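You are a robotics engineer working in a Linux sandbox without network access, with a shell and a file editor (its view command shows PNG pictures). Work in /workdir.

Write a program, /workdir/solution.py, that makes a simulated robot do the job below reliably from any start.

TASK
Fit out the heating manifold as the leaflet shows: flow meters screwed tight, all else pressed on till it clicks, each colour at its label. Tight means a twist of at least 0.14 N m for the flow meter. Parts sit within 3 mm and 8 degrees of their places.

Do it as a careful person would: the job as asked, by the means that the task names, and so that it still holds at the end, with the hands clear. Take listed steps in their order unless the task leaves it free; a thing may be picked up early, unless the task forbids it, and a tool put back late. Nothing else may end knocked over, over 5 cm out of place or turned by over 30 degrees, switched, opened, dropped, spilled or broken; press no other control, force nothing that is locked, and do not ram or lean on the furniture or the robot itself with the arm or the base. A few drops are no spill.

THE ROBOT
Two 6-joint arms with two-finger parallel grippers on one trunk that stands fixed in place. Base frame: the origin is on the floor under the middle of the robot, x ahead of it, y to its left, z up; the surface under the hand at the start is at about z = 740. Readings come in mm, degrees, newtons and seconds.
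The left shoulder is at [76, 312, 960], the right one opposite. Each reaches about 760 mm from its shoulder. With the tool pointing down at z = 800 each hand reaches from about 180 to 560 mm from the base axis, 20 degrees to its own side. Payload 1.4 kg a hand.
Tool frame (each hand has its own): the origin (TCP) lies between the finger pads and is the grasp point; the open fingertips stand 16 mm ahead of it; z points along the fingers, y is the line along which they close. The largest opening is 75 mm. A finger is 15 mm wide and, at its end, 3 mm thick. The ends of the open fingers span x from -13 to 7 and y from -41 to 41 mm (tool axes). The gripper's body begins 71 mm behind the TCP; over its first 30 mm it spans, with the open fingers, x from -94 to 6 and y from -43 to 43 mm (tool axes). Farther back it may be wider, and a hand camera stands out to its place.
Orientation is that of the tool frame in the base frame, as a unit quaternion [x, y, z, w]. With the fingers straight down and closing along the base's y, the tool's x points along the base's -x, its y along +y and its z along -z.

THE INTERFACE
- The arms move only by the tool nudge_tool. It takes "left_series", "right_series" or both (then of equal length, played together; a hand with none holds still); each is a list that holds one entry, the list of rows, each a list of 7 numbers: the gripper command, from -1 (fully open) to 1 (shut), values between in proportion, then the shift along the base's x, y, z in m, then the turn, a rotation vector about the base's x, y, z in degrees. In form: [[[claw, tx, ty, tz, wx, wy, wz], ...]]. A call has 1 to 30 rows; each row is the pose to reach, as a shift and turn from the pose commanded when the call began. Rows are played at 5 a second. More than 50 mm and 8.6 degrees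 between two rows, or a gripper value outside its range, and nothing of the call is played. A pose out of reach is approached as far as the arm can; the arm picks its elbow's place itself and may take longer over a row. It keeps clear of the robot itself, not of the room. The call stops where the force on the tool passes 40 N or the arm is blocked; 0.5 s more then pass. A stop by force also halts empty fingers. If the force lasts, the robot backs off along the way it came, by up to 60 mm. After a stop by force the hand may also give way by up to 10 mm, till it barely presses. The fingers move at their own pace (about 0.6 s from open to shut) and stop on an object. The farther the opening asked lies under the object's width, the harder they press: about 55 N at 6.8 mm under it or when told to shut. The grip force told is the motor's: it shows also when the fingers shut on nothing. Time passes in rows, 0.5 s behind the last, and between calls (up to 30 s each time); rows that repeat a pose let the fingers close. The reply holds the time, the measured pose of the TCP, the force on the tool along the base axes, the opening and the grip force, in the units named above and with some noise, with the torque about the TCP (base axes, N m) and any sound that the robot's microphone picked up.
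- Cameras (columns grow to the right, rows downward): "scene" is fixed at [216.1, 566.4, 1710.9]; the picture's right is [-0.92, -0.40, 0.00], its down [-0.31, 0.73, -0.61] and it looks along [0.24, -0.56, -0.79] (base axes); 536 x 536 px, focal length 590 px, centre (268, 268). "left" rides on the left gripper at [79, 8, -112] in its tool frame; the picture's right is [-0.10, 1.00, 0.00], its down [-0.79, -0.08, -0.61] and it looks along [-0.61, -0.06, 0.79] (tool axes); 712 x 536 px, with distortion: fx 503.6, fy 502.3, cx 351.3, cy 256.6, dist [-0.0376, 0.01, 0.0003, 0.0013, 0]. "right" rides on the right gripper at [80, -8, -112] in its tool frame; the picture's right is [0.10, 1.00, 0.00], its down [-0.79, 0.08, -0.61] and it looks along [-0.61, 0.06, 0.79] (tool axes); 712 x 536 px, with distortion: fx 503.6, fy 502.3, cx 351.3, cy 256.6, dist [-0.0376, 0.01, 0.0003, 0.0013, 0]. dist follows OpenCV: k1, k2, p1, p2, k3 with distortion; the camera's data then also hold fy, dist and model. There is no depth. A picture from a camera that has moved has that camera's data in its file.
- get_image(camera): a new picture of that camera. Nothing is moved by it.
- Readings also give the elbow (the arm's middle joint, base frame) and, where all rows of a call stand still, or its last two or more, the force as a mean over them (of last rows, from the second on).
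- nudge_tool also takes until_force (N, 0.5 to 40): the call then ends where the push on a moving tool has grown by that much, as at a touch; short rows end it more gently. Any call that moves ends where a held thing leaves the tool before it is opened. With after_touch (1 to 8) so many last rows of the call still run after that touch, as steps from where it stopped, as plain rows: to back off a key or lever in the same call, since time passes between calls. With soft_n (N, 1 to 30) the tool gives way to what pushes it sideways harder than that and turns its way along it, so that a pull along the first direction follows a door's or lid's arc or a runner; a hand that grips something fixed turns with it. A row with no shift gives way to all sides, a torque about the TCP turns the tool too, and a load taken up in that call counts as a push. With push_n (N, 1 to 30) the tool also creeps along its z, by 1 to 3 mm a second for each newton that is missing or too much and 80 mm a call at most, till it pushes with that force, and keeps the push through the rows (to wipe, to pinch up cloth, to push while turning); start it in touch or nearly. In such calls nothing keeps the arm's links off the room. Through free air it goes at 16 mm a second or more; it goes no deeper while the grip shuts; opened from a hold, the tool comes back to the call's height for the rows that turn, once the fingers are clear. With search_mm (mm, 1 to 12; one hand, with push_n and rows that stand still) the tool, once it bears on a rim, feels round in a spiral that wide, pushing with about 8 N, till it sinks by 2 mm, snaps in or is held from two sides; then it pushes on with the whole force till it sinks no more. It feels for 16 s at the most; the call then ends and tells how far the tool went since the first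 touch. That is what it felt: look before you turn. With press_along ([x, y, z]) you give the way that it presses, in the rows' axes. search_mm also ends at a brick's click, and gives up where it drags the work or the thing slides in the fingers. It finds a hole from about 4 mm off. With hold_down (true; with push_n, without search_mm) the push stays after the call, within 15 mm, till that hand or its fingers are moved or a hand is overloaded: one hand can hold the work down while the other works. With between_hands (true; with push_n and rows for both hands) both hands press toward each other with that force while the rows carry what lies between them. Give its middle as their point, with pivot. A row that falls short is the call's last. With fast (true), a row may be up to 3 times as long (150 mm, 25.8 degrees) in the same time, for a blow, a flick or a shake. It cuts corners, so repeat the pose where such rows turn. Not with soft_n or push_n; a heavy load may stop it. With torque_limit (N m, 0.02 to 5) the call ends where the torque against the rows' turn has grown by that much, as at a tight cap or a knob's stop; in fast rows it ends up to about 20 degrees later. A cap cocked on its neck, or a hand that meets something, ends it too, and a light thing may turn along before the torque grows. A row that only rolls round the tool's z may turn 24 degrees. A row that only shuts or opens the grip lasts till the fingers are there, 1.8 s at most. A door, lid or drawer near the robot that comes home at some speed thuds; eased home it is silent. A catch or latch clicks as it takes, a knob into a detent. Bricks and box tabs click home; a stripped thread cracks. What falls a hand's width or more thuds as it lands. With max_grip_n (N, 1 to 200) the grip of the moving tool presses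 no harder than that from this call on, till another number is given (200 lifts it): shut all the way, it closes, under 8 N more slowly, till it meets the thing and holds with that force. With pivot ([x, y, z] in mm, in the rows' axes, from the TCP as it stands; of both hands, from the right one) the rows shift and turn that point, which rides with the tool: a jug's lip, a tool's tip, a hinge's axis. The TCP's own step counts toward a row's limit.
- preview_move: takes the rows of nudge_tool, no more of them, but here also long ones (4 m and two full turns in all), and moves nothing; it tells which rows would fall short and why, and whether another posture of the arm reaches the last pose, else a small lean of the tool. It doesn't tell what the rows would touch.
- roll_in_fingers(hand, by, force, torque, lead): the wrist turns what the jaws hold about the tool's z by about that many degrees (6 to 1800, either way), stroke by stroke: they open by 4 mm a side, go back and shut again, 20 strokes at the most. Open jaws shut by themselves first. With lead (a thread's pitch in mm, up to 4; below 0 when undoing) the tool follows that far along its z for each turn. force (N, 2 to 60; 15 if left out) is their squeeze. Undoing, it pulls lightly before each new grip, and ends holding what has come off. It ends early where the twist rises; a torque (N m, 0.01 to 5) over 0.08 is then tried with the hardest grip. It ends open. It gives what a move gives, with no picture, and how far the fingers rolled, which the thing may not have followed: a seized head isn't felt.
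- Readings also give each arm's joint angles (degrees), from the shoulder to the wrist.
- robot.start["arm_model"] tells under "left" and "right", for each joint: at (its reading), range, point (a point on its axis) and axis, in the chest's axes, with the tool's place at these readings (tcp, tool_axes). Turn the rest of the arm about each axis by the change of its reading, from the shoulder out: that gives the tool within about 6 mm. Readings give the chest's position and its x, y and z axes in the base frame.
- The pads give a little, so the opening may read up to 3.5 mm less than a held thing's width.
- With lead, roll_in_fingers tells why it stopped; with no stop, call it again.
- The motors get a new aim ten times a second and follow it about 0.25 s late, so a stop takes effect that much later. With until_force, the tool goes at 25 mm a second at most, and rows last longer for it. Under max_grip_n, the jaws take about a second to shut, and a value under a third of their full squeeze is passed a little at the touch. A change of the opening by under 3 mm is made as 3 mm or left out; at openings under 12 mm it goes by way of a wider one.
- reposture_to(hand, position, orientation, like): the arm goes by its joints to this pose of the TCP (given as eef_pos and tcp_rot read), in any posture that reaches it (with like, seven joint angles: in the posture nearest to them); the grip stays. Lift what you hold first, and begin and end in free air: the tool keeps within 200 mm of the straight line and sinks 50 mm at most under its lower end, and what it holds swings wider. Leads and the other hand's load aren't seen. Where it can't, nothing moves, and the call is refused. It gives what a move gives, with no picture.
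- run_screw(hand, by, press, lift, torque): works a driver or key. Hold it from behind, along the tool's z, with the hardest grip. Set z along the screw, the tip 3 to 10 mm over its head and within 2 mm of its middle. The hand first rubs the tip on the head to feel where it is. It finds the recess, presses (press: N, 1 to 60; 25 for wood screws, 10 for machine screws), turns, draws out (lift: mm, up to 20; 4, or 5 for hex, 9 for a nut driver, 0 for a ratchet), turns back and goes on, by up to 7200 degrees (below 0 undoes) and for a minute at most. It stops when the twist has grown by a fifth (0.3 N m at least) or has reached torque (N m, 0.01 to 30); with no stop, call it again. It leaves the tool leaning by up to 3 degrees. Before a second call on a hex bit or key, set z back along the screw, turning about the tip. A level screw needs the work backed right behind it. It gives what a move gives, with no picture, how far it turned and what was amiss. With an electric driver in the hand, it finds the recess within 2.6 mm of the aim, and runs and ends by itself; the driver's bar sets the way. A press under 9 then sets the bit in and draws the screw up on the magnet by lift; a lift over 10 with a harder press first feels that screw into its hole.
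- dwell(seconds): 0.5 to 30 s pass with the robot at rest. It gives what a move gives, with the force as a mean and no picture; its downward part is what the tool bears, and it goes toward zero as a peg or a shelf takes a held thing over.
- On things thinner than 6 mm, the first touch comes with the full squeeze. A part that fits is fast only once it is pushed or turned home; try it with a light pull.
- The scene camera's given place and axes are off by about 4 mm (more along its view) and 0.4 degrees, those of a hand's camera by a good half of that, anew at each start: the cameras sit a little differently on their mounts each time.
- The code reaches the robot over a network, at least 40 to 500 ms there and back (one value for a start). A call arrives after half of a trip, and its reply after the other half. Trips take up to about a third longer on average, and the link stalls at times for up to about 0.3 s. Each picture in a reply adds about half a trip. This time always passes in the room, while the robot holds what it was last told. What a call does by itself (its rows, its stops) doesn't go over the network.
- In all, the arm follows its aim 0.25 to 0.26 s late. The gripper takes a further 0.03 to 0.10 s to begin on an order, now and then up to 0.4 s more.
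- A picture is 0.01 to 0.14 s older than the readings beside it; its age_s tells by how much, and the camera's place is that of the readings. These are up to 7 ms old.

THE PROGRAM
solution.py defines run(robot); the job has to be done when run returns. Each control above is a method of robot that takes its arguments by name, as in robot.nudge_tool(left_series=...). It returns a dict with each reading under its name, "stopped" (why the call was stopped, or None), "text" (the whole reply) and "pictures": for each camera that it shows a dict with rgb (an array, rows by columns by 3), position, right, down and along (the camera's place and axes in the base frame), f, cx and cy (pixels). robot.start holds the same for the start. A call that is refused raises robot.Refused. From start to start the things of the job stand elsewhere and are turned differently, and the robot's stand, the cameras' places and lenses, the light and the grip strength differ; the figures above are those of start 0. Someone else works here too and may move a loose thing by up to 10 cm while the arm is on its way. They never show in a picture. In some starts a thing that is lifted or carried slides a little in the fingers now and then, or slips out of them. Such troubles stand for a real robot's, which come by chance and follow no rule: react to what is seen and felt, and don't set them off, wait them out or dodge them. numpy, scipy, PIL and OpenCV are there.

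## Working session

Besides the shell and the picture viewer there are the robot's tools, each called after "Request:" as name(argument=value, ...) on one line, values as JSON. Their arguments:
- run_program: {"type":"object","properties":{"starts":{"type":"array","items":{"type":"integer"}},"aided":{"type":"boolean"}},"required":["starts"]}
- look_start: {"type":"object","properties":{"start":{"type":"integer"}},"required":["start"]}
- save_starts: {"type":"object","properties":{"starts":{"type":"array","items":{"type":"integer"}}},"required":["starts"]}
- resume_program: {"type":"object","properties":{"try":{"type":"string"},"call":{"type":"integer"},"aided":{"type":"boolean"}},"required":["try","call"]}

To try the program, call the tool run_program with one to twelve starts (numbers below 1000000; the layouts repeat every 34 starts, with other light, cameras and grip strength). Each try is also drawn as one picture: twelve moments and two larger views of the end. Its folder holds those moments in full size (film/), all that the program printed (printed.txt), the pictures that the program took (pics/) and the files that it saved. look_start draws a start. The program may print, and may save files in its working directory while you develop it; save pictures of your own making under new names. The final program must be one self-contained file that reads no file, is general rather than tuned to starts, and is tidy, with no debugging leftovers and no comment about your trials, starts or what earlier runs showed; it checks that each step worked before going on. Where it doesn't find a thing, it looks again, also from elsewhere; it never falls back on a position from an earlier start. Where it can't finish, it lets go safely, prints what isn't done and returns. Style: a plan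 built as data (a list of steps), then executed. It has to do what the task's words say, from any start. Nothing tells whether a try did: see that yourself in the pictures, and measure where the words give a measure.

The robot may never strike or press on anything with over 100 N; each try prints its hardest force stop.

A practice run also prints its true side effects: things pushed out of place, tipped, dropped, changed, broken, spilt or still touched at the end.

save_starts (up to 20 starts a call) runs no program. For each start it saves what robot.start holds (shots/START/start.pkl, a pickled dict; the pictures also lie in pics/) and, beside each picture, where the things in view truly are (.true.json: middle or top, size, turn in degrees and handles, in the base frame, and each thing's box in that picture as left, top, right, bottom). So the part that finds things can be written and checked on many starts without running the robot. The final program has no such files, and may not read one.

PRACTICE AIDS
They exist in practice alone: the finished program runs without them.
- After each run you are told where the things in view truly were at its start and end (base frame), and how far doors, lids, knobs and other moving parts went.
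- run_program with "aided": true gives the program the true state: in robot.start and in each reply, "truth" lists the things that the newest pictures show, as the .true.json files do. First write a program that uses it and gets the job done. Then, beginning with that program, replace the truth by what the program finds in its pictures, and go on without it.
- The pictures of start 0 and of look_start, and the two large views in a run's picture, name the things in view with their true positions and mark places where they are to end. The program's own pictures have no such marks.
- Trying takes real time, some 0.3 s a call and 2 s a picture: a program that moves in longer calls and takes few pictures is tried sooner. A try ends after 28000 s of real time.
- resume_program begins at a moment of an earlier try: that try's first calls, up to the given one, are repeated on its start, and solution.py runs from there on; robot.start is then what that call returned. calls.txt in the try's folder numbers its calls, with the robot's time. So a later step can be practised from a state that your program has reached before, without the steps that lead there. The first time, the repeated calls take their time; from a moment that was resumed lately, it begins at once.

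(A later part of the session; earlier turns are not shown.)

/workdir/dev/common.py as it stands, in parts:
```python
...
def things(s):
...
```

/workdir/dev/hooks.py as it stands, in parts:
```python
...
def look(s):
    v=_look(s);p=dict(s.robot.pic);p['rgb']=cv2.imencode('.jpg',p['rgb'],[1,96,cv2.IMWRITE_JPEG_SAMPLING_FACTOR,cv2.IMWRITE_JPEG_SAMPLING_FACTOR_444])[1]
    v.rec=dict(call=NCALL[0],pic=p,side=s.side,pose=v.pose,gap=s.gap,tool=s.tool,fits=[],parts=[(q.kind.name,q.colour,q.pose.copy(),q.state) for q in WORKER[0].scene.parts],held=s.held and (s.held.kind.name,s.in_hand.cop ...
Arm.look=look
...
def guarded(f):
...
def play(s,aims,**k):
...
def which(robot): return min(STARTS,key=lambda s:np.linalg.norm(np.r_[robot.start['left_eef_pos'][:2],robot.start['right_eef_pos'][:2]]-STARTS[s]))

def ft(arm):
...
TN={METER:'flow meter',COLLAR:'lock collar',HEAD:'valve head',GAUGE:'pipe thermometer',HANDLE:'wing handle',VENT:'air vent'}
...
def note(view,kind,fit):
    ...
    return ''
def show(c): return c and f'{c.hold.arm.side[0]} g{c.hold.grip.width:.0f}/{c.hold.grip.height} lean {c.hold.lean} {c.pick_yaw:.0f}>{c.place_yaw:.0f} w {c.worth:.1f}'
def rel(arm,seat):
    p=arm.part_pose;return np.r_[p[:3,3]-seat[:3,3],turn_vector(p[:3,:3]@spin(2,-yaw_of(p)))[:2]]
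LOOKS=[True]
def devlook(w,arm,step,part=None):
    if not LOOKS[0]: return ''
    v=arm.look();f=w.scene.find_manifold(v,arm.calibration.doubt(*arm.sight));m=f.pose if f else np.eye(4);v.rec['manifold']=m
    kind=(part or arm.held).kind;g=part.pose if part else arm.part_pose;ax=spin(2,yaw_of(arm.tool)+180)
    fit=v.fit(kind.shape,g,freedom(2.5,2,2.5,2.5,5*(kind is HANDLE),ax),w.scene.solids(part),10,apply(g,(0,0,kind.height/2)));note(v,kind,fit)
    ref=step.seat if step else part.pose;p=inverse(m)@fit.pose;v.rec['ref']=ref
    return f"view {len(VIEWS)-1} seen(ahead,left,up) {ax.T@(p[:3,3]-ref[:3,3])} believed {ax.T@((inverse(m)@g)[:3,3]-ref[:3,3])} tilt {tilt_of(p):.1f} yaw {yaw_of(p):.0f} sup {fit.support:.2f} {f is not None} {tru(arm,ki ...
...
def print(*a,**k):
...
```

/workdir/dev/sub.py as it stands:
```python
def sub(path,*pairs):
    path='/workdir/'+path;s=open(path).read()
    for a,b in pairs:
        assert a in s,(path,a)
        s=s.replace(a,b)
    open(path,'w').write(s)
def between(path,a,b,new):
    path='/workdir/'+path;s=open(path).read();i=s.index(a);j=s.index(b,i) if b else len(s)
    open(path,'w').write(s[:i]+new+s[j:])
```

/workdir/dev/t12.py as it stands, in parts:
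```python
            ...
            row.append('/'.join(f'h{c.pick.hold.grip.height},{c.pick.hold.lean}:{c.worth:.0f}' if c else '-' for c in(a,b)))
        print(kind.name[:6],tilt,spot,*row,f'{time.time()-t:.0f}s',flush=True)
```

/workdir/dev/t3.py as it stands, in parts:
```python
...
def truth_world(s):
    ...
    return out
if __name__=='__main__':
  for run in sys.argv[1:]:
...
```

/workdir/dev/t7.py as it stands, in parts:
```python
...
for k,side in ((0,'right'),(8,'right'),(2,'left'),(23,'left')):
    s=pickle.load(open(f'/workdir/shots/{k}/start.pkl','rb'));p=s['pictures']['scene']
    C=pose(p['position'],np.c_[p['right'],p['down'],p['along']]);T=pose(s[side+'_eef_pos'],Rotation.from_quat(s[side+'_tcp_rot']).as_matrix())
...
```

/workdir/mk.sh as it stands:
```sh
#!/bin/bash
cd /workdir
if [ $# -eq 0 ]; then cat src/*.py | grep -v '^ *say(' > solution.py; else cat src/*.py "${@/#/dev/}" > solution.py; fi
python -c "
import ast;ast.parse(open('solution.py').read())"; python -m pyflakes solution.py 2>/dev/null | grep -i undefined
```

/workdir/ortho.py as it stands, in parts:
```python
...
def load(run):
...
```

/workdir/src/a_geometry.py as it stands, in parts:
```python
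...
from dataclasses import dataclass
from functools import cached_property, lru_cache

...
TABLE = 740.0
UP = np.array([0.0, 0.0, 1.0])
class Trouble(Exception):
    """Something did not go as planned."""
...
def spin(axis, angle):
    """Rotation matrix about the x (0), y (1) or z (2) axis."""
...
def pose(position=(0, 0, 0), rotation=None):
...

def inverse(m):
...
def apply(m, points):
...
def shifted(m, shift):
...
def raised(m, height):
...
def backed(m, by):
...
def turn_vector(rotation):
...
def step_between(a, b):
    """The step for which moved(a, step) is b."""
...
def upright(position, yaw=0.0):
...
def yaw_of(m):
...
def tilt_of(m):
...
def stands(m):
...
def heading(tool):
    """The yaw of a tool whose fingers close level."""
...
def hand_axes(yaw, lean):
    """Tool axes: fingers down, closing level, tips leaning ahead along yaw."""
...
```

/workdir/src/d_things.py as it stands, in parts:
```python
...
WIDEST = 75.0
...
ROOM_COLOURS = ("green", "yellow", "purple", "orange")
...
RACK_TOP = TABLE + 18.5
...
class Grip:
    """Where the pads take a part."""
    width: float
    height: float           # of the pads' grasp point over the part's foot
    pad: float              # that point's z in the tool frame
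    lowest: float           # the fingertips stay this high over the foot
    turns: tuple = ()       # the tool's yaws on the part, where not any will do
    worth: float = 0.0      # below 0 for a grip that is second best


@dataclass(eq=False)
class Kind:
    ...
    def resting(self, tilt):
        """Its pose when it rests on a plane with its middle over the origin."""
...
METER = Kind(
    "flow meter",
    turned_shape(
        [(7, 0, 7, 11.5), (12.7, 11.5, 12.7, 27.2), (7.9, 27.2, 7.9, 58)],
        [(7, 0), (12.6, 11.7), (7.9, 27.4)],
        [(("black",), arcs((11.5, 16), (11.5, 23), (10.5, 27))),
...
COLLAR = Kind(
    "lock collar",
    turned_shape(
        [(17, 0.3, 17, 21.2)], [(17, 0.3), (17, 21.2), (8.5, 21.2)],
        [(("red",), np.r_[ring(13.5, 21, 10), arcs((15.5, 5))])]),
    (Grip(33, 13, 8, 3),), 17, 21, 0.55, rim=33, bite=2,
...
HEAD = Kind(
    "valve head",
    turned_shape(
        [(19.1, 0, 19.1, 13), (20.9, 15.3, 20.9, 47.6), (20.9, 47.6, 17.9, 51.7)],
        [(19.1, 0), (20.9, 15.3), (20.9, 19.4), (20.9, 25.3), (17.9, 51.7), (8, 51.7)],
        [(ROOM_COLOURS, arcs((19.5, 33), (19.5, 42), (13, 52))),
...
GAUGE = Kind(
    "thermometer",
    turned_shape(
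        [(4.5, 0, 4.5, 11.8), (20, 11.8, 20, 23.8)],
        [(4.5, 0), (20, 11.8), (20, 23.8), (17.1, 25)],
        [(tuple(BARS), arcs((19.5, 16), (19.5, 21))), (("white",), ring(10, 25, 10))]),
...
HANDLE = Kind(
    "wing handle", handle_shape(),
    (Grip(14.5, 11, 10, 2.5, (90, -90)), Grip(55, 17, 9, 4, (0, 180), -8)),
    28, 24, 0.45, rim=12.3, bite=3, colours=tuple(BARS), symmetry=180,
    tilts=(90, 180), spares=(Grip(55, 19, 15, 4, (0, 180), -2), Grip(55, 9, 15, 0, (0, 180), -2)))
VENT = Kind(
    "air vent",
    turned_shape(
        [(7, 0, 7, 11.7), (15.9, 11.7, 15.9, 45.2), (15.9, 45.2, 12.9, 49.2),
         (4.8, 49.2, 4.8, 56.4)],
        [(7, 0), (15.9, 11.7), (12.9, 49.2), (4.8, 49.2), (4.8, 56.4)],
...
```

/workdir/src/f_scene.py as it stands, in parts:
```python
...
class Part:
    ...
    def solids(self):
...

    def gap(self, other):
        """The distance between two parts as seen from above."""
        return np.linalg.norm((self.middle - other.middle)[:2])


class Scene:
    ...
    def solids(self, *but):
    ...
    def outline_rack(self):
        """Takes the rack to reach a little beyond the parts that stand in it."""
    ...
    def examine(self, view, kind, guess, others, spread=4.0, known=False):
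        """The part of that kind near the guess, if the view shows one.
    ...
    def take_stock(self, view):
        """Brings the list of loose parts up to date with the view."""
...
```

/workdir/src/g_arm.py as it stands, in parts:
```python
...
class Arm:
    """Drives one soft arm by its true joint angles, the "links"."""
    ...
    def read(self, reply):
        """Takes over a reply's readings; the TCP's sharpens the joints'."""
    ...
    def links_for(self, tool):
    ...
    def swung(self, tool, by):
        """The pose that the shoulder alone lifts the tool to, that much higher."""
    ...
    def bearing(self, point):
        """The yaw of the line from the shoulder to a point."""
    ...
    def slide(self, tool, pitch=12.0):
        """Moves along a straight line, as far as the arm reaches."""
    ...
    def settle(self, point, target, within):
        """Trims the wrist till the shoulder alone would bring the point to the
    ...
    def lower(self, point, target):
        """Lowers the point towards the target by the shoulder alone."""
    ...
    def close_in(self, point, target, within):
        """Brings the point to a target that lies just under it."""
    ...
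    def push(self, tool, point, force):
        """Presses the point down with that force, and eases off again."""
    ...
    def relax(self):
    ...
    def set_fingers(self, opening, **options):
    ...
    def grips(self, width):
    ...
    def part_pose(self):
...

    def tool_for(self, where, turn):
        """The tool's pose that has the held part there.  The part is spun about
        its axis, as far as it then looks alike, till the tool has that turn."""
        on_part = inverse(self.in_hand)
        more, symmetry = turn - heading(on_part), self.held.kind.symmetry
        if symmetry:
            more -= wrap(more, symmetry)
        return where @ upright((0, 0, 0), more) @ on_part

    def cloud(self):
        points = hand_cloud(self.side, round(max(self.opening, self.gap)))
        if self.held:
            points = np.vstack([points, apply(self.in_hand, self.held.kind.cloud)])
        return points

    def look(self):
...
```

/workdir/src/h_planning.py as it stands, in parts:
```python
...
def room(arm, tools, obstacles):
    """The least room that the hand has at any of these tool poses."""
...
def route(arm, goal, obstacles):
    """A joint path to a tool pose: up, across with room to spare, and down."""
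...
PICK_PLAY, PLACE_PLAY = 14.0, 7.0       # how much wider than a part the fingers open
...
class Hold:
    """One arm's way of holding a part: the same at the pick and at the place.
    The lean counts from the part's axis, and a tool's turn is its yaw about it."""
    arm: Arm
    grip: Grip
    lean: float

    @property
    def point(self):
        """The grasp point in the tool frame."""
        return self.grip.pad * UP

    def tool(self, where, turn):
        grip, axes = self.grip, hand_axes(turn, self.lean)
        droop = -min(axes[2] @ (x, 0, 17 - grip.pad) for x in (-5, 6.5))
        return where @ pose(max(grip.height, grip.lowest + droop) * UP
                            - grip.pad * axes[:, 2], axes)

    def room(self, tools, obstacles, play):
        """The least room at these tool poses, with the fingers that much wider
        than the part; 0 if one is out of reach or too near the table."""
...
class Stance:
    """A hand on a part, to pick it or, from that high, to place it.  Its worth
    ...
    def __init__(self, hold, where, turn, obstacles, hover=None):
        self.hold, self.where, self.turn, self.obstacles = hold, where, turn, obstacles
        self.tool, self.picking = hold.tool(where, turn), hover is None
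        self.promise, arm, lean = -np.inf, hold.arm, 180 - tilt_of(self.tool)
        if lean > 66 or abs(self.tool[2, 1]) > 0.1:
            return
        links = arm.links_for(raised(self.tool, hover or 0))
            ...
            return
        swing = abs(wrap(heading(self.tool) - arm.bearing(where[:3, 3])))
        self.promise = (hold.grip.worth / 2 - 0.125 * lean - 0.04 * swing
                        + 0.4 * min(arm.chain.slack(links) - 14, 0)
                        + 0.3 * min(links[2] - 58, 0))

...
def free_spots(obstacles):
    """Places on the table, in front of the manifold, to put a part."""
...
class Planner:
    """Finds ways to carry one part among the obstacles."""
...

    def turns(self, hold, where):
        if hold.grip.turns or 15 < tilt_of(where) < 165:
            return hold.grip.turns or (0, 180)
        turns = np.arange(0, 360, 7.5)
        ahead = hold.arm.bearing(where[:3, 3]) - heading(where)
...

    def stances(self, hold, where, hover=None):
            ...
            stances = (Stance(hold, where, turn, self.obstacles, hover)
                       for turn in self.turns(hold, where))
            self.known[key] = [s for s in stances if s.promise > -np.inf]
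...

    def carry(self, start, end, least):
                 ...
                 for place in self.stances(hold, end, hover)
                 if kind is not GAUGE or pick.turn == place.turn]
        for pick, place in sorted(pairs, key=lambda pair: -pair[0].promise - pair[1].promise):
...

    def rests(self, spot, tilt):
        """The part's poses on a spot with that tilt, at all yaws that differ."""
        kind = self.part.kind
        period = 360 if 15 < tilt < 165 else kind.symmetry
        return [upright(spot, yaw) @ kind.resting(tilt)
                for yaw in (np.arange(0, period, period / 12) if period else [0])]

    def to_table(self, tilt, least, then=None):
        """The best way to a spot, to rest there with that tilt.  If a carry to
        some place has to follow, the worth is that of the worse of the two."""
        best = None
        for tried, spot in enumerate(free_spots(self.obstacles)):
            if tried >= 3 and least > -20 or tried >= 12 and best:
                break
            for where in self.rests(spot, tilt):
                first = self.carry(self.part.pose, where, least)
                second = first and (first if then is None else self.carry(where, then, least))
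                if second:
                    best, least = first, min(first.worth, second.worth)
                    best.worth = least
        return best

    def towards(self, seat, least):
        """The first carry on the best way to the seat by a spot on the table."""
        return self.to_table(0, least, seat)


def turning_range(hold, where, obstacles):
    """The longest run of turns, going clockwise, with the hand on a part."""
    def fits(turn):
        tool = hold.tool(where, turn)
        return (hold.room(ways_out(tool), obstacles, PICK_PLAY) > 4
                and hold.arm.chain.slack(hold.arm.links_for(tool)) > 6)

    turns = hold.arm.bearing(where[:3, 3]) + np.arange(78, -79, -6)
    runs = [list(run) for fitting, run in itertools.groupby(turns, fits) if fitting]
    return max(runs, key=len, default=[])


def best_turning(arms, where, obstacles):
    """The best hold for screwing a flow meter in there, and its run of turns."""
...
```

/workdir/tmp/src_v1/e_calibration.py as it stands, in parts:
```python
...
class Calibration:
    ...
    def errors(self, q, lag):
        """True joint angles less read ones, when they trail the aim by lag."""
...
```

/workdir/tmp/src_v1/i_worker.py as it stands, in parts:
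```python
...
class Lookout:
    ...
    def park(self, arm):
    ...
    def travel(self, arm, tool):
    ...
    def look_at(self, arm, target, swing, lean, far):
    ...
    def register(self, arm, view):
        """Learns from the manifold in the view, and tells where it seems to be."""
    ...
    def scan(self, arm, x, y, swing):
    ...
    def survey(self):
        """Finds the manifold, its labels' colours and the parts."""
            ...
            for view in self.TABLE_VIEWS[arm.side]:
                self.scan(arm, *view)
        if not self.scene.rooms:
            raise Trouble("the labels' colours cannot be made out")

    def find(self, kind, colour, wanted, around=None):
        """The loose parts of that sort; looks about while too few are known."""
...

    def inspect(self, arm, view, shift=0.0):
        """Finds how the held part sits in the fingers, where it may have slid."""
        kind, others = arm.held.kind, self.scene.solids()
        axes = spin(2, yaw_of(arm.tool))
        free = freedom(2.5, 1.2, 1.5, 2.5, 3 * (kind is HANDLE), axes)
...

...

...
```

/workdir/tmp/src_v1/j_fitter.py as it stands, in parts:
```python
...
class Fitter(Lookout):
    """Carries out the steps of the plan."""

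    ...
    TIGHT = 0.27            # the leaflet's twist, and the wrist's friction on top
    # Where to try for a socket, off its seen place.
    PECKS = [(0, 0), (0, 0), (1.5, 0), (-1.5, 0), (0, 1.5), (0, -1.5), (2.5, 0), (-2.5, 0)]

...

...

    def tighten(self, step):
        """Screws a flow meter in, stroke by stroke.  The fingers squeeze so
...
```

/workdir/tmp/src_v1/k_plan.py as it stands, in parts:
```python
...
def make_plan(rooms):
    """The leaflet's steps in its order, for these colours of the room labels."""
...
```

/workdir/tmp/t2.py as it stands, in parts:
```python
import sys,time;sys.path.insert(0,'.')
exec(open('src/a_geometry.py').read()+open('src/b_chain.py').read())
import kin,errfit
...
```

```bash
cd /workdir/dev; python - <<'E'
from sub import *
between('src/g_arm.py','    def tool_for(self','    def cloud(self','''    def tool_for(self, where):
        """The tool's pose that has the held part there."""
        return where @ inverse(self.in_hand)

''')
sub('src/h_planning.py',
("if kind is not GAUGE or pick.turn == place.turn]","if pick.turn == place.turn or not (kind is GAUGE and stands(start))]"),
('''    @property
    def worth(self):
        free''','''    def before(self, by):
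        """The tool's pose on its way in."""
        return self.hold.arm.swung(self.tool, 0.65 * by) if self.steep else backed(self.tool, by)

    def lifted(self, by):
        return self.hold.arm.swung(self.tool, by) if self.steep else raised(self.tool, by)

    @property
    def worth(self):
        free'''))
between('src/h_planning.py','    def rests(self','def turning_range','''    def rests(self, spot, tilt):
        """The part's poses on a spot with that tilt, at all yaws that differ.
        A part is laid with its top towards the robot, for a hand to right it."""
        kind = self.part.kind
        yaws = np.arange(0, kind.symmetry, kind.symmetry / 12) if kind.symmetry else [0]
        return [upright(spot, yaw) @ kind.resting(tilt)
                for yaw in (range(135, 226, 15) if 0 < tilt < 180 else yaws)]

    def to_table(self, tilt, then, least):
        """The best way to a spot, to rest there with that tilt.  If a carry to
        some place has to follow, the worth is that of the worse of the two."""
        best = None
        for tried, spot in enumerate(free_spots(self.obstacles)):
            if tried >= 3 and least > -20 or tried >= 9 and best:
                break
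            for where in self.rests(spot, tilt):
                first = self.carry(self.part.pose, where, least)
                second = first and (first if then is None else self.carry(where, then, least))
                if second:
                    best, least = first, min(first.worth, second.worth)
                    best.worth = least
        return best

    def searches(self, seat):
        """The searches for the part's next carry towards the seat, the one that
        gets it farthest first.  A part that has fallen is righted on the table."""
        tilt = self.part.tilt
        if tilt == 0:
            return [partial(self.carry, self.part.pose, seat), partial(self.to_table, 0, seat)]
        stages = (90, 180) if tilt == 180 else (0, tilt)
        return [partial(self.to_table, stage, None) for stage in stages]


def next_carry(planners, seat, least=-np.inf):
    """The best next carry towards getting one of the parts to the seat, or None."""
    best = None
    for searches in zip(*(planner.searches(seat) for planner in planners)):
        for search in searches:
            best = search(least) or best
            least = max(least, best.worth) if best else least
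        if best and best.worth > -24:
            break
        least += 4
    return best


''')
sub('src/a_geometry.py',("cached_property, lru_cache","cached_property, lru_cache, partial"))
sub('src/f_scene.py',('''    def gap(self, other):''','''    @property
    def tilt(self):
        """Which of its ways to rest it has."""
        return min((0, *self.kind.tilts), key=lambda tilt: abs(tilt - tilt_of(self.pose)))

    def gap(self, other):'''))
sub('src/i_worker.py',("def inspect(self, arm, view, shift=0.0):","def inspect(self, arm, view):"),("axes = spin(2, yaw_of(arm.tool))","axes = spin(2, heading(arm.tool))"),
('''                self.scan(arm, *view)
''','''                self.scan(arm, *view)
        self.scene.outline_rack()
'''))
between('src/j_fitter.py','    # Where to try','    def tighten','''    # Where to try for a socket, ahead of and beside its seen place.
    PECKS = [(0, 0), (0, 0), (1.5, 0), (-1.5, 0), (3, 0), (-3, 0), (0, 1.3), (0, -1.3),
             (2, 1.3), (-2, -1.3), (2, -1.3), (-2, 1.3)]

    carry = None            # the one that is under way
    last_seen = None        # where the part in hand, or next to be, was last

    def carry_out(self, step, wanted):
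        """Does one step; wanted parts of its sort should still be loose."""
        self.last_seen = None
        for _ in range(6):
            try:
                if step.part is None:
                    self.mount(step, wanted)
                if step.part.state == "seated":
                    self.tighten(step)
                return
            except Trouble as trouble:
                print(f"{step}: {trouble}")
                say("TROUBLE", step, trouble)
                self.recover()
        raise Trouble(f"gave up trying to {step}")

    def recover(self):
        """Gets both hands empty and off the things."""
        for arm in self.arms:
            if arm.held and not arm.grips(arm.grip.width):
                self.scene.parts.remove(arm.held)
                self.last_seen, arm.held = arm.tool[:3, 3], None
                arm.set_fingers(arm.grip.width + PICK_PLAY)
            if arm.held:
                self.put_aside(arm)

    def mount(self, step, wanted):
        """Brings a part to the step's seat, by way of the table if need be."""
        for _ in range(8):
            parts = self.find(step.kind, step.colour, wanted, self.last_seen)
            if not parts:
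                raise Trouble("no such part is to be found")
            self.carry = carry = self.choose(parts, step.seat)
            say("CARRY", step, show(carry))
            arm = self.pick(carry)
            if carry.place.where is not step.seat:
                self.set_down(arm, carry.place.where)
                continue
            self.release(arm, self.insert(arm, step))
            step.part, carry.part.pose = carry.part, step.seat
            return
        raise Trouble("no hand can bring the part to its place")

    def choose(self, parts, seat):
        """The next carry: of the easiest of the parts, or of one in its way."""
        def planner(part, *ignored):
            return Planner(self.arms, part, self.scene.obstacles(part, *ignored))

        parts = [p for p in parts if p.tilt == 0] or parts[:1]
        carry = next_carry([planner(part) for part in parts], seat)
        if carry is None or carry.worth < -32:
            loose = [p for p in self.scene.parts if p.state == "loose"]
            wished = next_carry([planner(part, *loose) for part in parts], seat,
                                carry.worth + 6 if carry else -np.inf)
            if wished:
                blocker = min((p for p in loose if p is not wished.part),
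                              key=lambda p: wished.pick.room_beside(p))
                carry = planner(blocker).to_table(blocker.tilt, None, -np.inf) or carry
        if carry is None:
            raise Trouble("no hand can get at the part")
        return carry

    def pick(self, carry):
        """Takes the part up, looking again on the way in; tells with which arm."""
        part, stance, hold = carry.part, carry.pick, carry.pick.hold
        arm = hold.arm
        arm.opening, arm.grip = min(hold.grip.width + PICK_PLAY, WIDEST), hold.grip
        self.last_seen = part.middle
        self.travel(arm, stance.before(60))
        for back in (25, 0):
            view = arm.look()
            seen = self.scene.examine(view, part.kind, part.pose, self.scene.solids(part), known=True)
            say("pick", len(VIEWS) - 1, part, seen and step_between(part.pose, seen.pose), seen and seen.clearness, note(view, part.kind, seen))
            if seen and seen.colour == part.colour:
                turned = np.linalg.norm(step_between(part.pose, seen.pose)[3:])
                part.pose = seen.pose
                stance = Stance(hold, part.pose, stance.turn, stance.obstacles)
                if turned > 20 or stance.worth == -np.inf:
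                    raise Trouble("the part has to be taken in another way")
            elif back:
                self.scene.parts.remove(part)
                self.scene.take_stock(view)
                raise Trouble("the part is not where it was")
            arm.slide(raised(stance.before(back), 4), 8)
        arm.close_in(hold.point, apply(stance.tool, hold.point), 1.5)
        say("at", step_between(arm.tool, stance.tool), ft(arm))
        arm.set_fingers(0, max_grip_n=200)
        say("shut", step_between(arm.tool, stance.tool), ft(arm))
        if not arm.grips(hold.grip.width):
            arm.set_fingers(hold.grip.width + PICK_PLAY)
            arm.slide(stance.before(60))
            raise Trouble("the fingers missed the part")
        arm.held, part.state = part, "held"
        arm.in_hand = inverse(arm.tool) @ part.pose @ upright(
            (0, 0, 0), stance.turn - carry.place.turn)
        arm.in_hand[1, 3] = 0
        arm.slide(stance.lifted(35), 8)
        self.inspect(arm, arm.look())
        return arm

    def set_down(self, arm, where):
        """Puts the held part on the table."""
        self.travel(arm, arm.tool_for(raised(where, 20)))
        self.inspect(arm, arm.look())
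        arm.slide(arm.tool_for(raised(where, 5)), 5)
        off = (arm.part_pose - where)[:3, 3] * (1, 1, 0)
        arm.lower(arm.in_hand[:3, 3], where[:3, 3] + off - 7 * UP)
        say("down", rel(arm, where), ft(arm))
        arm.held.state = "loose"
        self.release(arm, shifted(where, (arm.part_pose - where)[:3, 3] * (1, 1, 0)))

    def put_aside(self, arm):
        """Puts the held part on a free spot, upright if the hold allows it."""
        kind, place, obstacles = arm.held.kind, self.carry.place, self.scene.obstacles()
        for tilt, spot in itertools.product((0, *kind.tilts), free_spots(obstacles)):
            stances = [Stance(place.hold, upright(spot, yaw) @ kind.resting(tilt),
                              place.turn, obstacles, 0) for yaw in range(0, 360, 15)]
            best = max(stances, key=lambda stance: stance.promise)
            if best.promise > -20 and best.worth > -22:
                return self.set_down(arm, best.where)
        raise Trouble("there is nowhere to put the part down")

    def sight(self, arm, seat):
        """Where the seat is, by a picture that also shows the held part."""
        view = arm.look()
        manifold = self.register(arm, view)
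        if arm.held:
            self.inspect(arm, view)
        return seat if manifold is None else manifold @ seat

    def insert(self, arm, step):
        """Gets the held part into its socket, and presses it home if it clicks."""
        kind, part = step.kind, arm.held
        self.travel(arm, arm.tool_for(raised(step.seat, kind.rim + 30)))
        seat = self.sight(arm, step.seat)
        for peck in self.PECKS:
            arm.slide(arm.tool_for(raised(seat, kind.rim + 8)), 5)
            seat = self.sight(arm, step.seat)
            foot = arm.in_hand[:3, 3]
            mouth = seat[:3, 3] + spin(2, heading(arm.tool)) @ (*peck, kind.rim)
            arm.settle(foot, mouth, 0.8)
            say("over", rel(arm, raised(seat, kind.rim)), ft(arm))
            arm.lower(foot, mouth - 12 * UP)
            depth = mouth[2] - arm.part_pose[2, 3]
            say("landed", rel(arm, raised(seat, kind.rim)), ft(arm))
            say("DEV", devlook(self, arm, step))
            if not arm.grips(arm.grip.width):
                raise Trouble("the part has left the fingers")
            if depth > (2.5 if kind in (METER, COLLAR) else 1.0):
                if step.fastening == "screw in":
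                    part.state = "seated"
                    return raised(seat, kind.bite)
                if self.press(arm, seat):
                    say("DEV", devlook(self, arm, step))
                    part.state = "fast"
                    return seat
        arm.slide(arm.tool_for(raised(seat, kind.rim + 30)), 5)
        raise Trouble("the part does not go home")

    def press(self, arm, seat):
        """Pushes harder and harder till the part clicks."""
        kind = arm.held.kind
        if kind.rim > 20:
            arm.slide(arm.tool_for(raised(seat, kind.bite)), 4)
            say("slid", rel(arm, seat), ft(arm))
        if arm.part_pose[2, 3] - seat[2, 3] > kind.bite + 8:
            return False
        for force in self.FORCES:
            stopped = arm.push(arm.tool_for(seat), arm.in_hand[:3, 3], force)
            say("pushed", force, rel(arm, seat), ft(arm), stopped)
            if "snap" in arm.sounds or "click" in arm.sounds:
                return True
        return False

    def release(self, arm, where):
        """Lets the held part go where it stands, and backs off."""
        part = arm.held
        arm.relax()
        arm.held, part.pose = None, where
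        arm.set_fingers(arm.grip.width + PLACE_PLAY + 2)
        arm.slide(backed(arm.tool, 55), 7)
        say("DEV", devlook(self, arm, None, part))

''')
sub('src/h_planning.py',('''    def before(self, by):''','''    def room_beside(self, part):
        """The room that the hand has from another part."""
        return self.hold.room([self.tool, self.before(60), self.lifted(45)],
                              part.solids, PICK_PLAY)

    def before(self, by):'''))
between('dev/hooks.py','def show(c)','def rel','''def show(c): return c and f'{c.part} {c.part.pose[:3,3].round()} t{c.part.tilt} {c.pick.hold.arm.side[0]} g{c.pick.hold.grip.width:.0f}/{c.pick.hold.grip.height} lean {c.pick.hold.lean} {heading(c.pick.tool):.0f}>{heading(c.place.tool):.0f}{" steep"*int(c.pick.steep)} w {c.worth:.1f} to {c.place.where[:2,3]} t{tilt_of(c.place.where):.0f}'
''')
sub('dev/hooks.py',("turn_vector(p[:3,:3]@spin(2,-yaw_of(p)))[:2]","step_between(seat,p)[3:]"),("ax=spin(2,yaw_of(arm.tool)+180)","ax=spin(2,heading(arm.tool))"))
E
cat > testplan.py <<'E'
from common import *
from t3 import truth_world
import time
say=lambda *a:None
_h=open('/workdir/dev/hooks.py').read();exec(_h[_h.index('def show(c)'):_h.index('def rel')])
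class Fake:
    def __init__(s,k): s.start=pickle.load(open(f'/workdir/shots/{k}/start.pkl','rb'))
def fitter(k):
    w=Fitter(Fake(k));sc=w.scene
    for a in w.arms: a.calibration.root=pose(a.chain.root-(534.6,-77.3-90*(k==31),0))
    cols={HEAD:list(ROOM_COLOURS),GAUGE:['red','blue'],HANDLE:['red','blue']}
    T=sorted(truth_world(k),key=lambda t:t[1][0]);rng=np.random.default_rng(k);rng.shuffle(cols[HEAD])
    for kind,c,yaw in T: sc.parts.append(Part(kind,cols[kind].pop(0) if kind in cols else '',upright((*c[:2],RACK_TOP-kind.spigot if kind.spigot else TABLE),yaw)))
    sc.outline_rack();return w
def world(k): w=fitter(k);return w.arms,w.scene
def put(arm,links):
    arm.q=arm.aim=links-arm.calibration.errors(links,np.zeros(6))
def dry(w,st,log):
    sc=w.scene
    for n in range(7):
        t=time.time()
        try: c=w.choose(sc.loose(st.kind,st.colour),st.seat)
        except Trouble as e: log('  NOWAY',st,[p.pose[:2,3].round() for p in sc.loose(st.kind,st.colour)]);sc.parts.remove(sc.loose(st.kind,st.colour)[0]);return
        p=c.part;b=c.place.where;arm=c.pick.hold.arm;bad=''
        put(arm,Arm.PARKED);arm.opening=arm.gap=c.pick.hold.grip.width+14
        try:
            R=route(arm,c.pick.before(60),sc.obstacles());m=room(arm,map(arm.tool_at,R),sc.obstacles());arm.held=p;p.state='held';arm.in_hand=inverse(c.place.tool)@b;arm.opening=0;arm.gap=c.pick.hold.grip.width;put(arm,arm.links_for(c.pick.lifted(35)))
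            R=route(arm,arm.tool_for(raised(b,st.kind.rim+30 if b is st.seat else 20)),sc.obstacles());m=min(m,room(arm,map(arm.tool_at,R),sc.obstacles()))
            if m<3: bad=f'TIGHT {m:.0f}'
        except Trouble as e: bad=f'ROUTE {e} {arm.held}'
        log('  ',show(c),f'{time.time()-t:.0f}s',bad)
        arm.held=None;p.state='loose';p.pose=b
        if b is st.seat: p.state='fast';return
    log('  LOOP',st);p.pose,p.state=st.seat,'fast'
if __name__=='__main__':
  for k in map(int,sys.argv[1:]):
    w=fitter(k);print('layout',k)
    for st in make_plan(ROOM_COLOURS): dry(w,st,lambda *a:print(k,*a,flush=True))
E
(OMP_NUM_THREADS=1 timeout 560 python testplan.py 13 14 22 20 > ../tmp/p0.txt 2>&1 &  OMP_NUM_THREADS=1 timeout 560 python testplan.py 0 10 27 25 > ../tmp/p1.txt 2>&1; wait); grep '^13' ../tmp/p0.txt | cut -c1-130; cat ../tmp/p0.txt ../tmp/p1.txt | grep -v '^13' | grep -E 'NOWAY|LOOP|ROUTE|TIGHT|steep|Error|w -(2[5-9]|[3-9][0-9])' | cut -c1-140
```

```text
13    flow meter [ 30.00 353.00 747.00] t0 l g25/21 lean 18 -3>-38 w -9.7 to [-50.00  82.50] t0 2s 
13    flow meter [-30.00 340.00 747.00] t0 l g25/21 lean 26 -3>-45 w -11.3 to [-50.00  27.50] t0 1s 
13    flow meter [ 91.00 365.00 747.00] t0 l g25/21 lean 34 -3>-53 w -13.7 to [-50.00 -27.50] t0 1s 
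13    flow meter [152.00 378.00 747.00] t0 l g25/21 lean 46 -3>-22 w -17.5 to [-50.00 -82.50] t0 0s 
13    lock collar [-201.00 -135.00  740.00] t0 r g33/13 lean 22 18>45 w -5.9 to [-50.00  82.50] t0 1s 
13    lock collar [  21.00 -233.00  740.00] t0 r g33/13 lean 18 -4>53 w -5.5 to [-50.00  27.50] t0 1s 
13    lock collar [ -74.00 -220.00  740.00] t0 r g33/13 lean 10 -56>-0 w -6.4 to [-50.00 -27.50] t0 1s 
13    lock collar [156.00 -97.00 740.00] t0 r g33/13 lean 46 44>15 steep w -21.8 to [-50.00 -82.50] t0 0s 
13    green valve head [ 175.00 -196.00  740.00] t0 r g42/42 lean 46 1>30 w -12.3 to [50.00 82.50] t0 0s 
13    yellow valve head [  39.00 -321.00  740.00] t0 r g42/42 lean 38 -14>45 w -10.6 to [50.00 27.50] t0 0s 
13    purple valve head [ -58.00 -295.00  740.00] t0 r g42/42 lean 34 -11>45 w -9.7 to [ 50.00 -27.50] t0 0s 
13    orange valve head [-191.00 -265.00  740.00] t0 r g42/42 lean 34 -10>45 w -9.8 to [ 50.00 -82.50] t0 1s 
13    blue thermometer [ 18.00 412.00 747.00] t0 l g40/20 lean 34 -26>-38 w -14.1 to [ 50.00 142.50] t0 0s 
13    red thermometer [-43.00 399.00 747.00] t0 l g40/20 lean 14 -10>-22 w -7.9 to [-50.00 142.50] t0 0s 
13    blue wing handle [ -39.00 -406.00  740.00] t0 r g14/11 lean 10 -69>45 w -21.6 to [-225.00  120.00] t0 4s 
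13    blue wing handle [-225.00  120.00  740.00] t0 l g55/17 lean 30 -45>-0 w -21.6 to [ 50.00 202.50] t0 0s 
13    red wing handle [-132.00 -332.00  740.00] t0 r g14/11 lean 10 -105>75 w -7.4 to [-225.00   70.00] t0 1s 
13    red wing handle [-225.00   70.00  740.00] t0 l g14/11 lean 10 -105>-90 w -7.4 to [-50.00 202.50] t0 0s 
13    air vent [ 79.00 425.00 747.00] t0 l g32/33 lean 26 4>-45 w -6.7 to [-185.00   70.00] t0 1s 
13    air vent [-185.00   70.00  740.00] t0 r g32/39 lean 26 45>15 w -6.7 to [  50.00 -137.50] t0 1s 
13    air vent [140.00 438.00 747.00] t0 l g32/39 lean 62 -3>-22 w -17.2 to [ -50.00 -137.50] t0 1s 
14    lock collar [ 149.00 -102.00  740.00] t0 r g33/13 lean 42 47>15 steep w -30.6 to [-50.00 -82.50] t0 1s 
14    yellow valve head [ 233.00 -247.00  740.00] t0 r g42/42 lean 62 -0>60 steep w -19.1 to [50.00 27.50] t0 0s 
22    lock collar [ 138.00 -152.00  740.00] t0 r g33/13 lean 30 13>15 steep w -21.1 to [-50.00 -82.50] t0 0s 
20   NOWAY press on the blue wing handle at the return bar [array([ 168.00, -411.00])]
0    lock collar [ 148.00 -153.00  740.00] t0 r g33/13 lean 38 12>15 steep w -15.5 to [-50.00 -82.50] t0 0s 
10    lock collar [ 161.00 -110.00  740.00] t0 r g33/13 lean 46 42>15 steep w -17.9 to [-50.00 -82.50] t0 0s 
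27    blue wing handle [ 137.00 -427.00  740.00] t0 r g14/11 lean 50 -63>45 w -25.0 to [-185.00   70.00] t0 1s 
25    lock collar [ -30.00 -210.00  740.00] t0 r g33/13 lean 14 -29>60 steep w -7.1 to [-50.00  27.50] t0 1s 
25    lock collar [ 173.00 -211.00  740.00] t0 r g33/13 lean 46 3>15 steep w -12.1 to [-50.00 -82.50] t0 0s 
```

```bash
cd /workdir/dev; python - <<'E'
from sub import *
sub('src/d_things.py',('''    worth: float = 0.0      # below 0 for a grip that is second best
''','''    worth: float = 0.0      # below 0 for a grip that is second best
    skews: tuple = ()       # from how far off such a yaw the pads turn it straight
'''),("Grip(14.5, 11, 10, 2.5, (90, -90))","Grip(14.5, 11, 10, 2.5, (90, -90), skews=(-22, -11, 11, 22))"))
sub('src/h_planning.py',('''        self.promise = (hold.grip.worth / 2 - 0.125 * lean - 0.04 * swing
''','''        skew = min((abs(turn - straight) for straight in hold.grip.turns), default=0)
        self.promise = (hold.grip.worth / 2 - 0.125 * lean - 0.04 * swing - 0.6 * skew
'''),
('''    def turns(self, hold, where):
        if hold.grip.turns or 15 < tilt_of(where) < 165:
            return hold.grip.turns or (0, 180)
''','''    def turns(self, hold, where, picking):
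        if hold.grip.turns or 15 < tilt_of(where) < 165:
            skews = (0, *hold.grip.skews * picking)
            return [turn + skew for turn in hold.grip.turns or (0, 180) for skew in skews]
'''),("self.turns(hold, where))","self.turns(hold, where, hover is None))"))
E
(OMP_NUM_THREADS=1 timeout 570 python testplan.py `seq 0 2 33` > ../tmp/p0.txt 2>&1 &  OMP_NUM_THREADS=1 timeout 570 python testplan.py `seq 1 2 33` > ../tmp/p1.txt 2>&1; wait); cat ../tmp/p0.txt ../tmp/p1.txt | grep -c layout; cat ../tmp/p0.txt ../tmp/p1.txt | grep -E 'NOWAY|LOOP|ROUTE|TIGHT|Error|w -(2[4-9]|[3-9][0-9])' | cut -c1-140; echo; cat ../tmp/p0.txt ../tmp/p1.txt | grep -E 'to \[-(150|185|225)' | awk '{print $2,$3}' | sort | uniq -c; cat ../tmp/p0.txt ../tmp/p1.txt | grep -c steep
```

```text
32
14    lock collar [ 149.00 -102.00  740.00] t0 r g33/13 lean 42 47>15 steep w -30.6 to [-50.00 -82.50] t0 1s 
20    blue wing handle [ 168.00 -411.00  740.00] t0 r g14/11 lean 50 -43>45 w -32.5 to [-185.00   70.00] t0 1s 
29   NOWAY screw in the flow meter at circuit 4 []
    except Trouble as e: log('  NOWAY',st,[p.pose[:2,3].round() for p in sc.loose(st.kind,st.colour)]);sc.parts.remove(sc.loose(st.kind,st.c
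IndexError: list index out of range

     31 air vent
     31 blue wing
     31 red wing
24
```

```bash
cd /workdir/dev; python - <<'E'
from sub import *
sub('dev/hooks.py',("gap=s.gap,tool=s.tool,","gap=s.gap,tool=s.tool,truth=s.robot.truth,"))
E
cat > exp12.py <<'E'

def main(robot):
    k=which(robot);w=Fitter(robot);w.survey();rng=np.random.default_rng(k);sc=w.scene;LOOKS[0]=False
    spots=[(-200,170),(-190,60),(-200,-40),(-270,110),(-270,10)]
    jobs=[(GAUGE,1),(METER,1),(VENT,1),(COLLAR,1),(HANDLE,1),(GAUGE,0),(METER,0),(METER,0),(VENT,0),(HEAD,0),(HANDLE,0),(COLLAR,0),(HEAD,0)]
    for kind,high in jobs:
        P=[p for p in sc.parts if p.kind is kind and p.state=='loose']
        if not P: continue
        p=P[rng.integers(len(P))]
        try:
            c=Planner(w.arms,p,sc.obstacles(p)).to_table(0,None,-np.inf)
            if not c: continue
            w.carry=c;arm=w.pick(c)
            if high:
                s=np.r_[spots.pop(0),TABLE+85];yaw=arm.bearing(s)+rng.uniform(-50,50)
                for lean in (c.pick.hold.lean+rng.choice([-35,35]),c.pick.hold.lean+20,c.pick.hold.lean):
                    t=pose(s,hand_axes(yaw,lean))
                    if arm.links_for(raised(t,40)) is not None and lean<60: break
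                w.travel(arm,t)
            at=arm.tool[:3,3];arm.set_fingers(arm.grip.width+12);arm.play([arm.aim]*8)
        except Trouble as e:
            say('TROUBLE',e);arm=next((a for a in w.arms if a.held),None)
            if not arm: continue
            at=arm.tool[:3,3];arm.set_fingers(arm.grip.width+12)
        sc.parts.remove(p);arm.held=None;n=len(VIEWS)
        for swing,lean in ((0,14),(45,4),(-45,4)): w.look_at(arm,(*at[:2],TABLE+20),swing,lean,300)
        T=[t for t in robot.truth or [] if t['name']==TN[kind]];b=apply(inverse(arm.calibration.base),at)
        t=min(T,key=lambda t:np.linalg.norm(t['centre'][:2]-b[:2]),default=None)
        say('DROP',kind.name,high,'views',n,len(VIEWS)-1,'moved',t and (t['centre'][:2]-b[:2]).round(),t and (t['tilt'],t['yaw'],t['foot_top_z']))
    for arm in w.arms: w.park(arm)
run=guarded(main)
E
cd ..; ./mk.sh hooks.py exp12.py
```

```text
(no output)
```

Request:
run_program(starts=[35,40,45,46], aided=true)

```text
start 35: the program ran to its end; ended at 626 s after 294 calls; force stops 0; side effects: none; picture: runs/022_start35/film.png
truly, at the start (base frame, mm): flow meter middle [393.0, 236.0, 777.0], turned -85.0 degrees; flow meter middle [455.0, 242.0, 777.0], turned -85.0 degrees; flow meter middle [516.0, 248.0, 777.0], turned -85.0 degrees; flow meter middle [578.0, 253.0, 777.0], turned -85.0 degrees; lock collar middle [292.0, -206.0, 750.0], turned -122.0 degrees; lock collar middle [500.0, -304.0, 750.0], turned -64.0 degrees; lock collar middle [586.0, -301.0, 750.0], turned -104.0 degrees; lock collar middle [641.0, -330.0, 750.0], turned -93.0 degrees; valve head middle [574.0, -386.0, 766.0], turned -78.0 degrees; valve head middle [378.0, -403.0, 766.0], turned -102.0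 degrees; valve head middle [688.0, -400.0, 766.0], turned -60.0 degrees; valve head middle [496.0, -374.0, 766.0], turned -66.0 degrees; pipe thermometer middle [387.0, 296.0, 759.0], turned -85.0 degrees; pipe thermometer middle [449.0, 302.0, 759.0], turned -85.0 degrees; wing handle middle [471.0, -465.0, 752.0], turned -79.0 degrees; wing handle middle [574.0, -483.0, 752.0], turned -123.0 degrees
truly, at the end (base frame, mm): flow meter middle [232.0, 266.0, 752.0], turned -165.0 degrees; flow meter middle [478.0, 244.0, 770.0], turned -85.0 degrees; flow meter middle [521.0, 246.0, 777.0], turned -86.0 degrees; lock collar middle [292.0, -206.0, 750.0], turned -122.0 degrees; lock collar middle [340.0, 93.0, 757.0], turned -138.0 degrees; lock collar middle [586.0, -301.0, 750.0], turned -104.0 degrees; lock collar middle [661.0, -334.0, 757.0], turned -78.0 degrees; valve head middle [566.0, -385.0, 766.0], turned -74.0 degrees; valve head middle [378.0, -403.0, 766.0], turned -102.0 degrees; valve head middle [592.0, -438.0, 766.0], turned -99.0 degrees; valve head middle [496.0, -374.0, 766.0], turned -66.0 degrees; pipe thermometer middle [310.0, 127.0, 752.0], turned -149.0 degrees; pipe thermometer middle [454.0, 301.0, 759.0], turned -83.0 degrees; wing handle middle [484.0, -466.0, 752.0], turned -95.0 degrees; wing handle middle [393.0, -17.0, 747.0], turned 30.0 degrees; air vent middle [509.0, 533.0, 756.0], turned -84.0 degrees

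start 40: the program ran to its end; ended at 658 s after 290 calls; force stops 0; side effects: none; picture: runs/022_start40/film.png
truly, at the start (base frame, mm): flow meter middle [447.0, 299.0, 777.0], turned -103.0 degrees; flow meter middle [507.0, 285.0, 777.0], turned -103.0 degrees; flow meter middle [567.0, 271.0, 777.0], turned -103.0 degrees; flow meter middle [628.0, 257.0, 777.0], turned -103.0 degrees; lock collar middle [425.0, -322.0, 750.0], turned -91.0 degrees; lock collar middle [398.0, -214.0, 750.0], turned -59.0 degrees; lock collar middle [544.0, -308.0, 750.0], turned -97.0 degrees; lock collar middle [644.0, -303.0, 750.0], turned -84.0 degrees; valve head middle [562.0, -398.0, 766.0], turned -92.0 degrees; valve head middle [305.0, -258.0, 766.0], turned -94.0 degrees; valve head middle [660.0, -406.0, 766.0], turned -65.0 degrees; valve head middle [422.0, -388.0, 766.0], turned -115.0 degrees; pipe thermometer middle [460.0, 358.0, 759.0], turned -103.0 degrees; pipe thermometer middle [521.0, 344.0, 759.0], turned -103.0 degrees; wing handle middle [358.0, -482.0, 752.0], turned -49.0 degrees; wing handle middle [472.0, -496.0, 752.0], turned -72.0 degrees
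truly, at the end (base frame, mm): flow meter middle [447.0, 299.0, 777.0], turned -103.0 degrees; flow meter middle [567.0, 271.0, 777.0], turned -103.0 degrees; flow meter middle [628.0, 257.0, 777.0], turned -104.0 degrees; lock collar middle [425.0, -322.0, 750.0], turned -91.0 degrees; lock collar middle [396.0, -218.0, 750.0], turned -60.0 degrees; lock collar middle [644.0, -303.0, 750.0], turned -84.0 degrees; valve head middle [562.0, -398.0, 766.0], turned -92.0 degrees; valve head middle [305.0, -258.0, 766.0], turned -94.0 degrees; valve head middle [660.0, -406.0, 766.0], turned -65.0 degrees; valve head middle [379.0, -364.0, 761.0], turned -119.0 degrees; pipe thermometer middle [521.0, 344.0, 759.0], turned -103.0 degrees; wing handle middle [475.0, -496.0, 752.0], turned -72.0 degrees; air vent middle [681.0, 305.0, 765.0], turned -103.0 degrees; parts board middle [543.0, 307.0, 749.0], turned -103.0 degrees

start 45: the program ran to its end; ended at 562 s after 284 calls; force stops 0; side effects: none; picture: runs/022_start45/film.png
truly, at the start (base frame, mm): flow meter middle [401.0, 224.0, 777.0], turned -69.0 degrees; flow meter middle [458.0, 246.0, 777.0], turned -69.0 degrees; flow meter middle [516.0, 269.0, 777.0], turned -69.0 degrees; flow meter middle [574.0, 291.0, 777.0], turned -69.0 degrees; lock collar middle [394.0, -329.0, 750.0], turned -105.0 degrees; lock collar middle [497.0, -343.0, 750.0], turned -114.0 degrees; lock collar middle [500.0, -281.0, 750.0], turned -87.0 degrees; lock collar middle [565.0, -298.0, 750.0], turned -84.0 degrees; valve head middle [565.0, -396.0, 766.0], turned -96.0 degrees; valve head middle [356.0, -259.0, 766.0], turned -118.0 degrees; valve head middle [693.0, -371.0, 766.0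], turned -77.0 degrees; valve head middle [412.0, -401.0, 766.0], turned -115.0 degrees; pipe thermometer middle [379.0, 280.0, 759.0], turned -69.0 degrees; pipe thermometer middle [437.0, 302.0, 759.0], turned -69.0 degrees; wing handle middle [460.0, -502.0, 752.0], turned -100.0 degrees; wing handle middle [639.0, -434.0, 752.0], turned -81.0 degrees
truly, at the end (base frame, mm):

start 46: the program ran to its end; ended at 562 s after 288 calls; force stops 0; side effects: none; picture: runs/022_start46/film.png
truly, at the start (base frame, mm): flow meter middle [468.0, 234.0, 777.0], turned -86.0 degrees; flow meter middle [529.0, 239.0, 777.0], turned -86.0 degrees; flow meter middle [591.0, 243.0, 777.0], turned -86.0 degrees; flow meter middle [653.0, 248.0, 777.0], turned -86.0 degrees; lock collar middle [330.0, -244.0, 750.0], turned -84.0 degrees; lock collar middle [396.0, -208.0, 750.0], turned -110.0 degrees; lock collar middle [477.0, -288.0, 750.0], turned -116.0 degrees; lock collar middle [552.0, -299.0, 750.0], turned -101.0 degrees; valve head middle [560.0, -367.0, 766.0], turned -84.0 degrees; valve head middle [387.0, -363.0, 766.0], turned -76.0 degrees; valve head middle [622.0, -402.0, 766.0], turned -95.0 degrees; valve head middle [482.0, -370.0, 766.0], turned -103.0 degrees; pipe thermometer middle [463.0, 294.0, 759.0], turned -86.0 degrees; pipe thermometer middle [525.0, 298.0, 759.0], turned -86.0 degrees; wing handle middle [345.0, -489.0, 752.0], turned -74.0 degrees; wing handle middle [489.0, -439.0, 752.0], turned -100.0 degrees
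truly, at the end (base frame, mm): flow meter middle [467.0, 230.0, 777.0], turned -107.0 degrees; flow meter middle [398.0, 102.0, 752.0], turned -85.0 degrees; flow meter middle [591.0, 241.0, 777.0], turned -85.0 degrees; flow meter middle [704.0, 254.0, 757.0], turned -87.0 degrees; lock collar middle [330.0, -244.0, 750.0], turned -84.0 degrees; lock collar middle [456.0, -111.0, 756.0], turned -87.0 degrees; lock collar middle [477.0, -288.0, 750.0], turned -116.0 degrees; lock collar middle [557.0, -297.0, 750.0], turned -101.0 degrees; valve head middle [555.0, -363.0, 766.0], turned -86.0 degrees; valve head middle [476.0, -417.0, 766.0], turned 175.0 degrees; valve head middle [558.0, -413.0, 761.0], turned -87.0 degrees; valve head middle [483.0, -369.0, 766.0], turned -103.0 degrees; pipe thermometer middle [461.0, 288.0, 759.0], turned -83.0 degrees; pipe thermometer middle [524.0, 294.0, 759.0], turned -85.0 degrees; wing handle middle [327.0, 57.0, 752.0], turned -166.0 degrees; wing handle middle [500.0, -473.0, 747.0], turned -130.0 degrees
```

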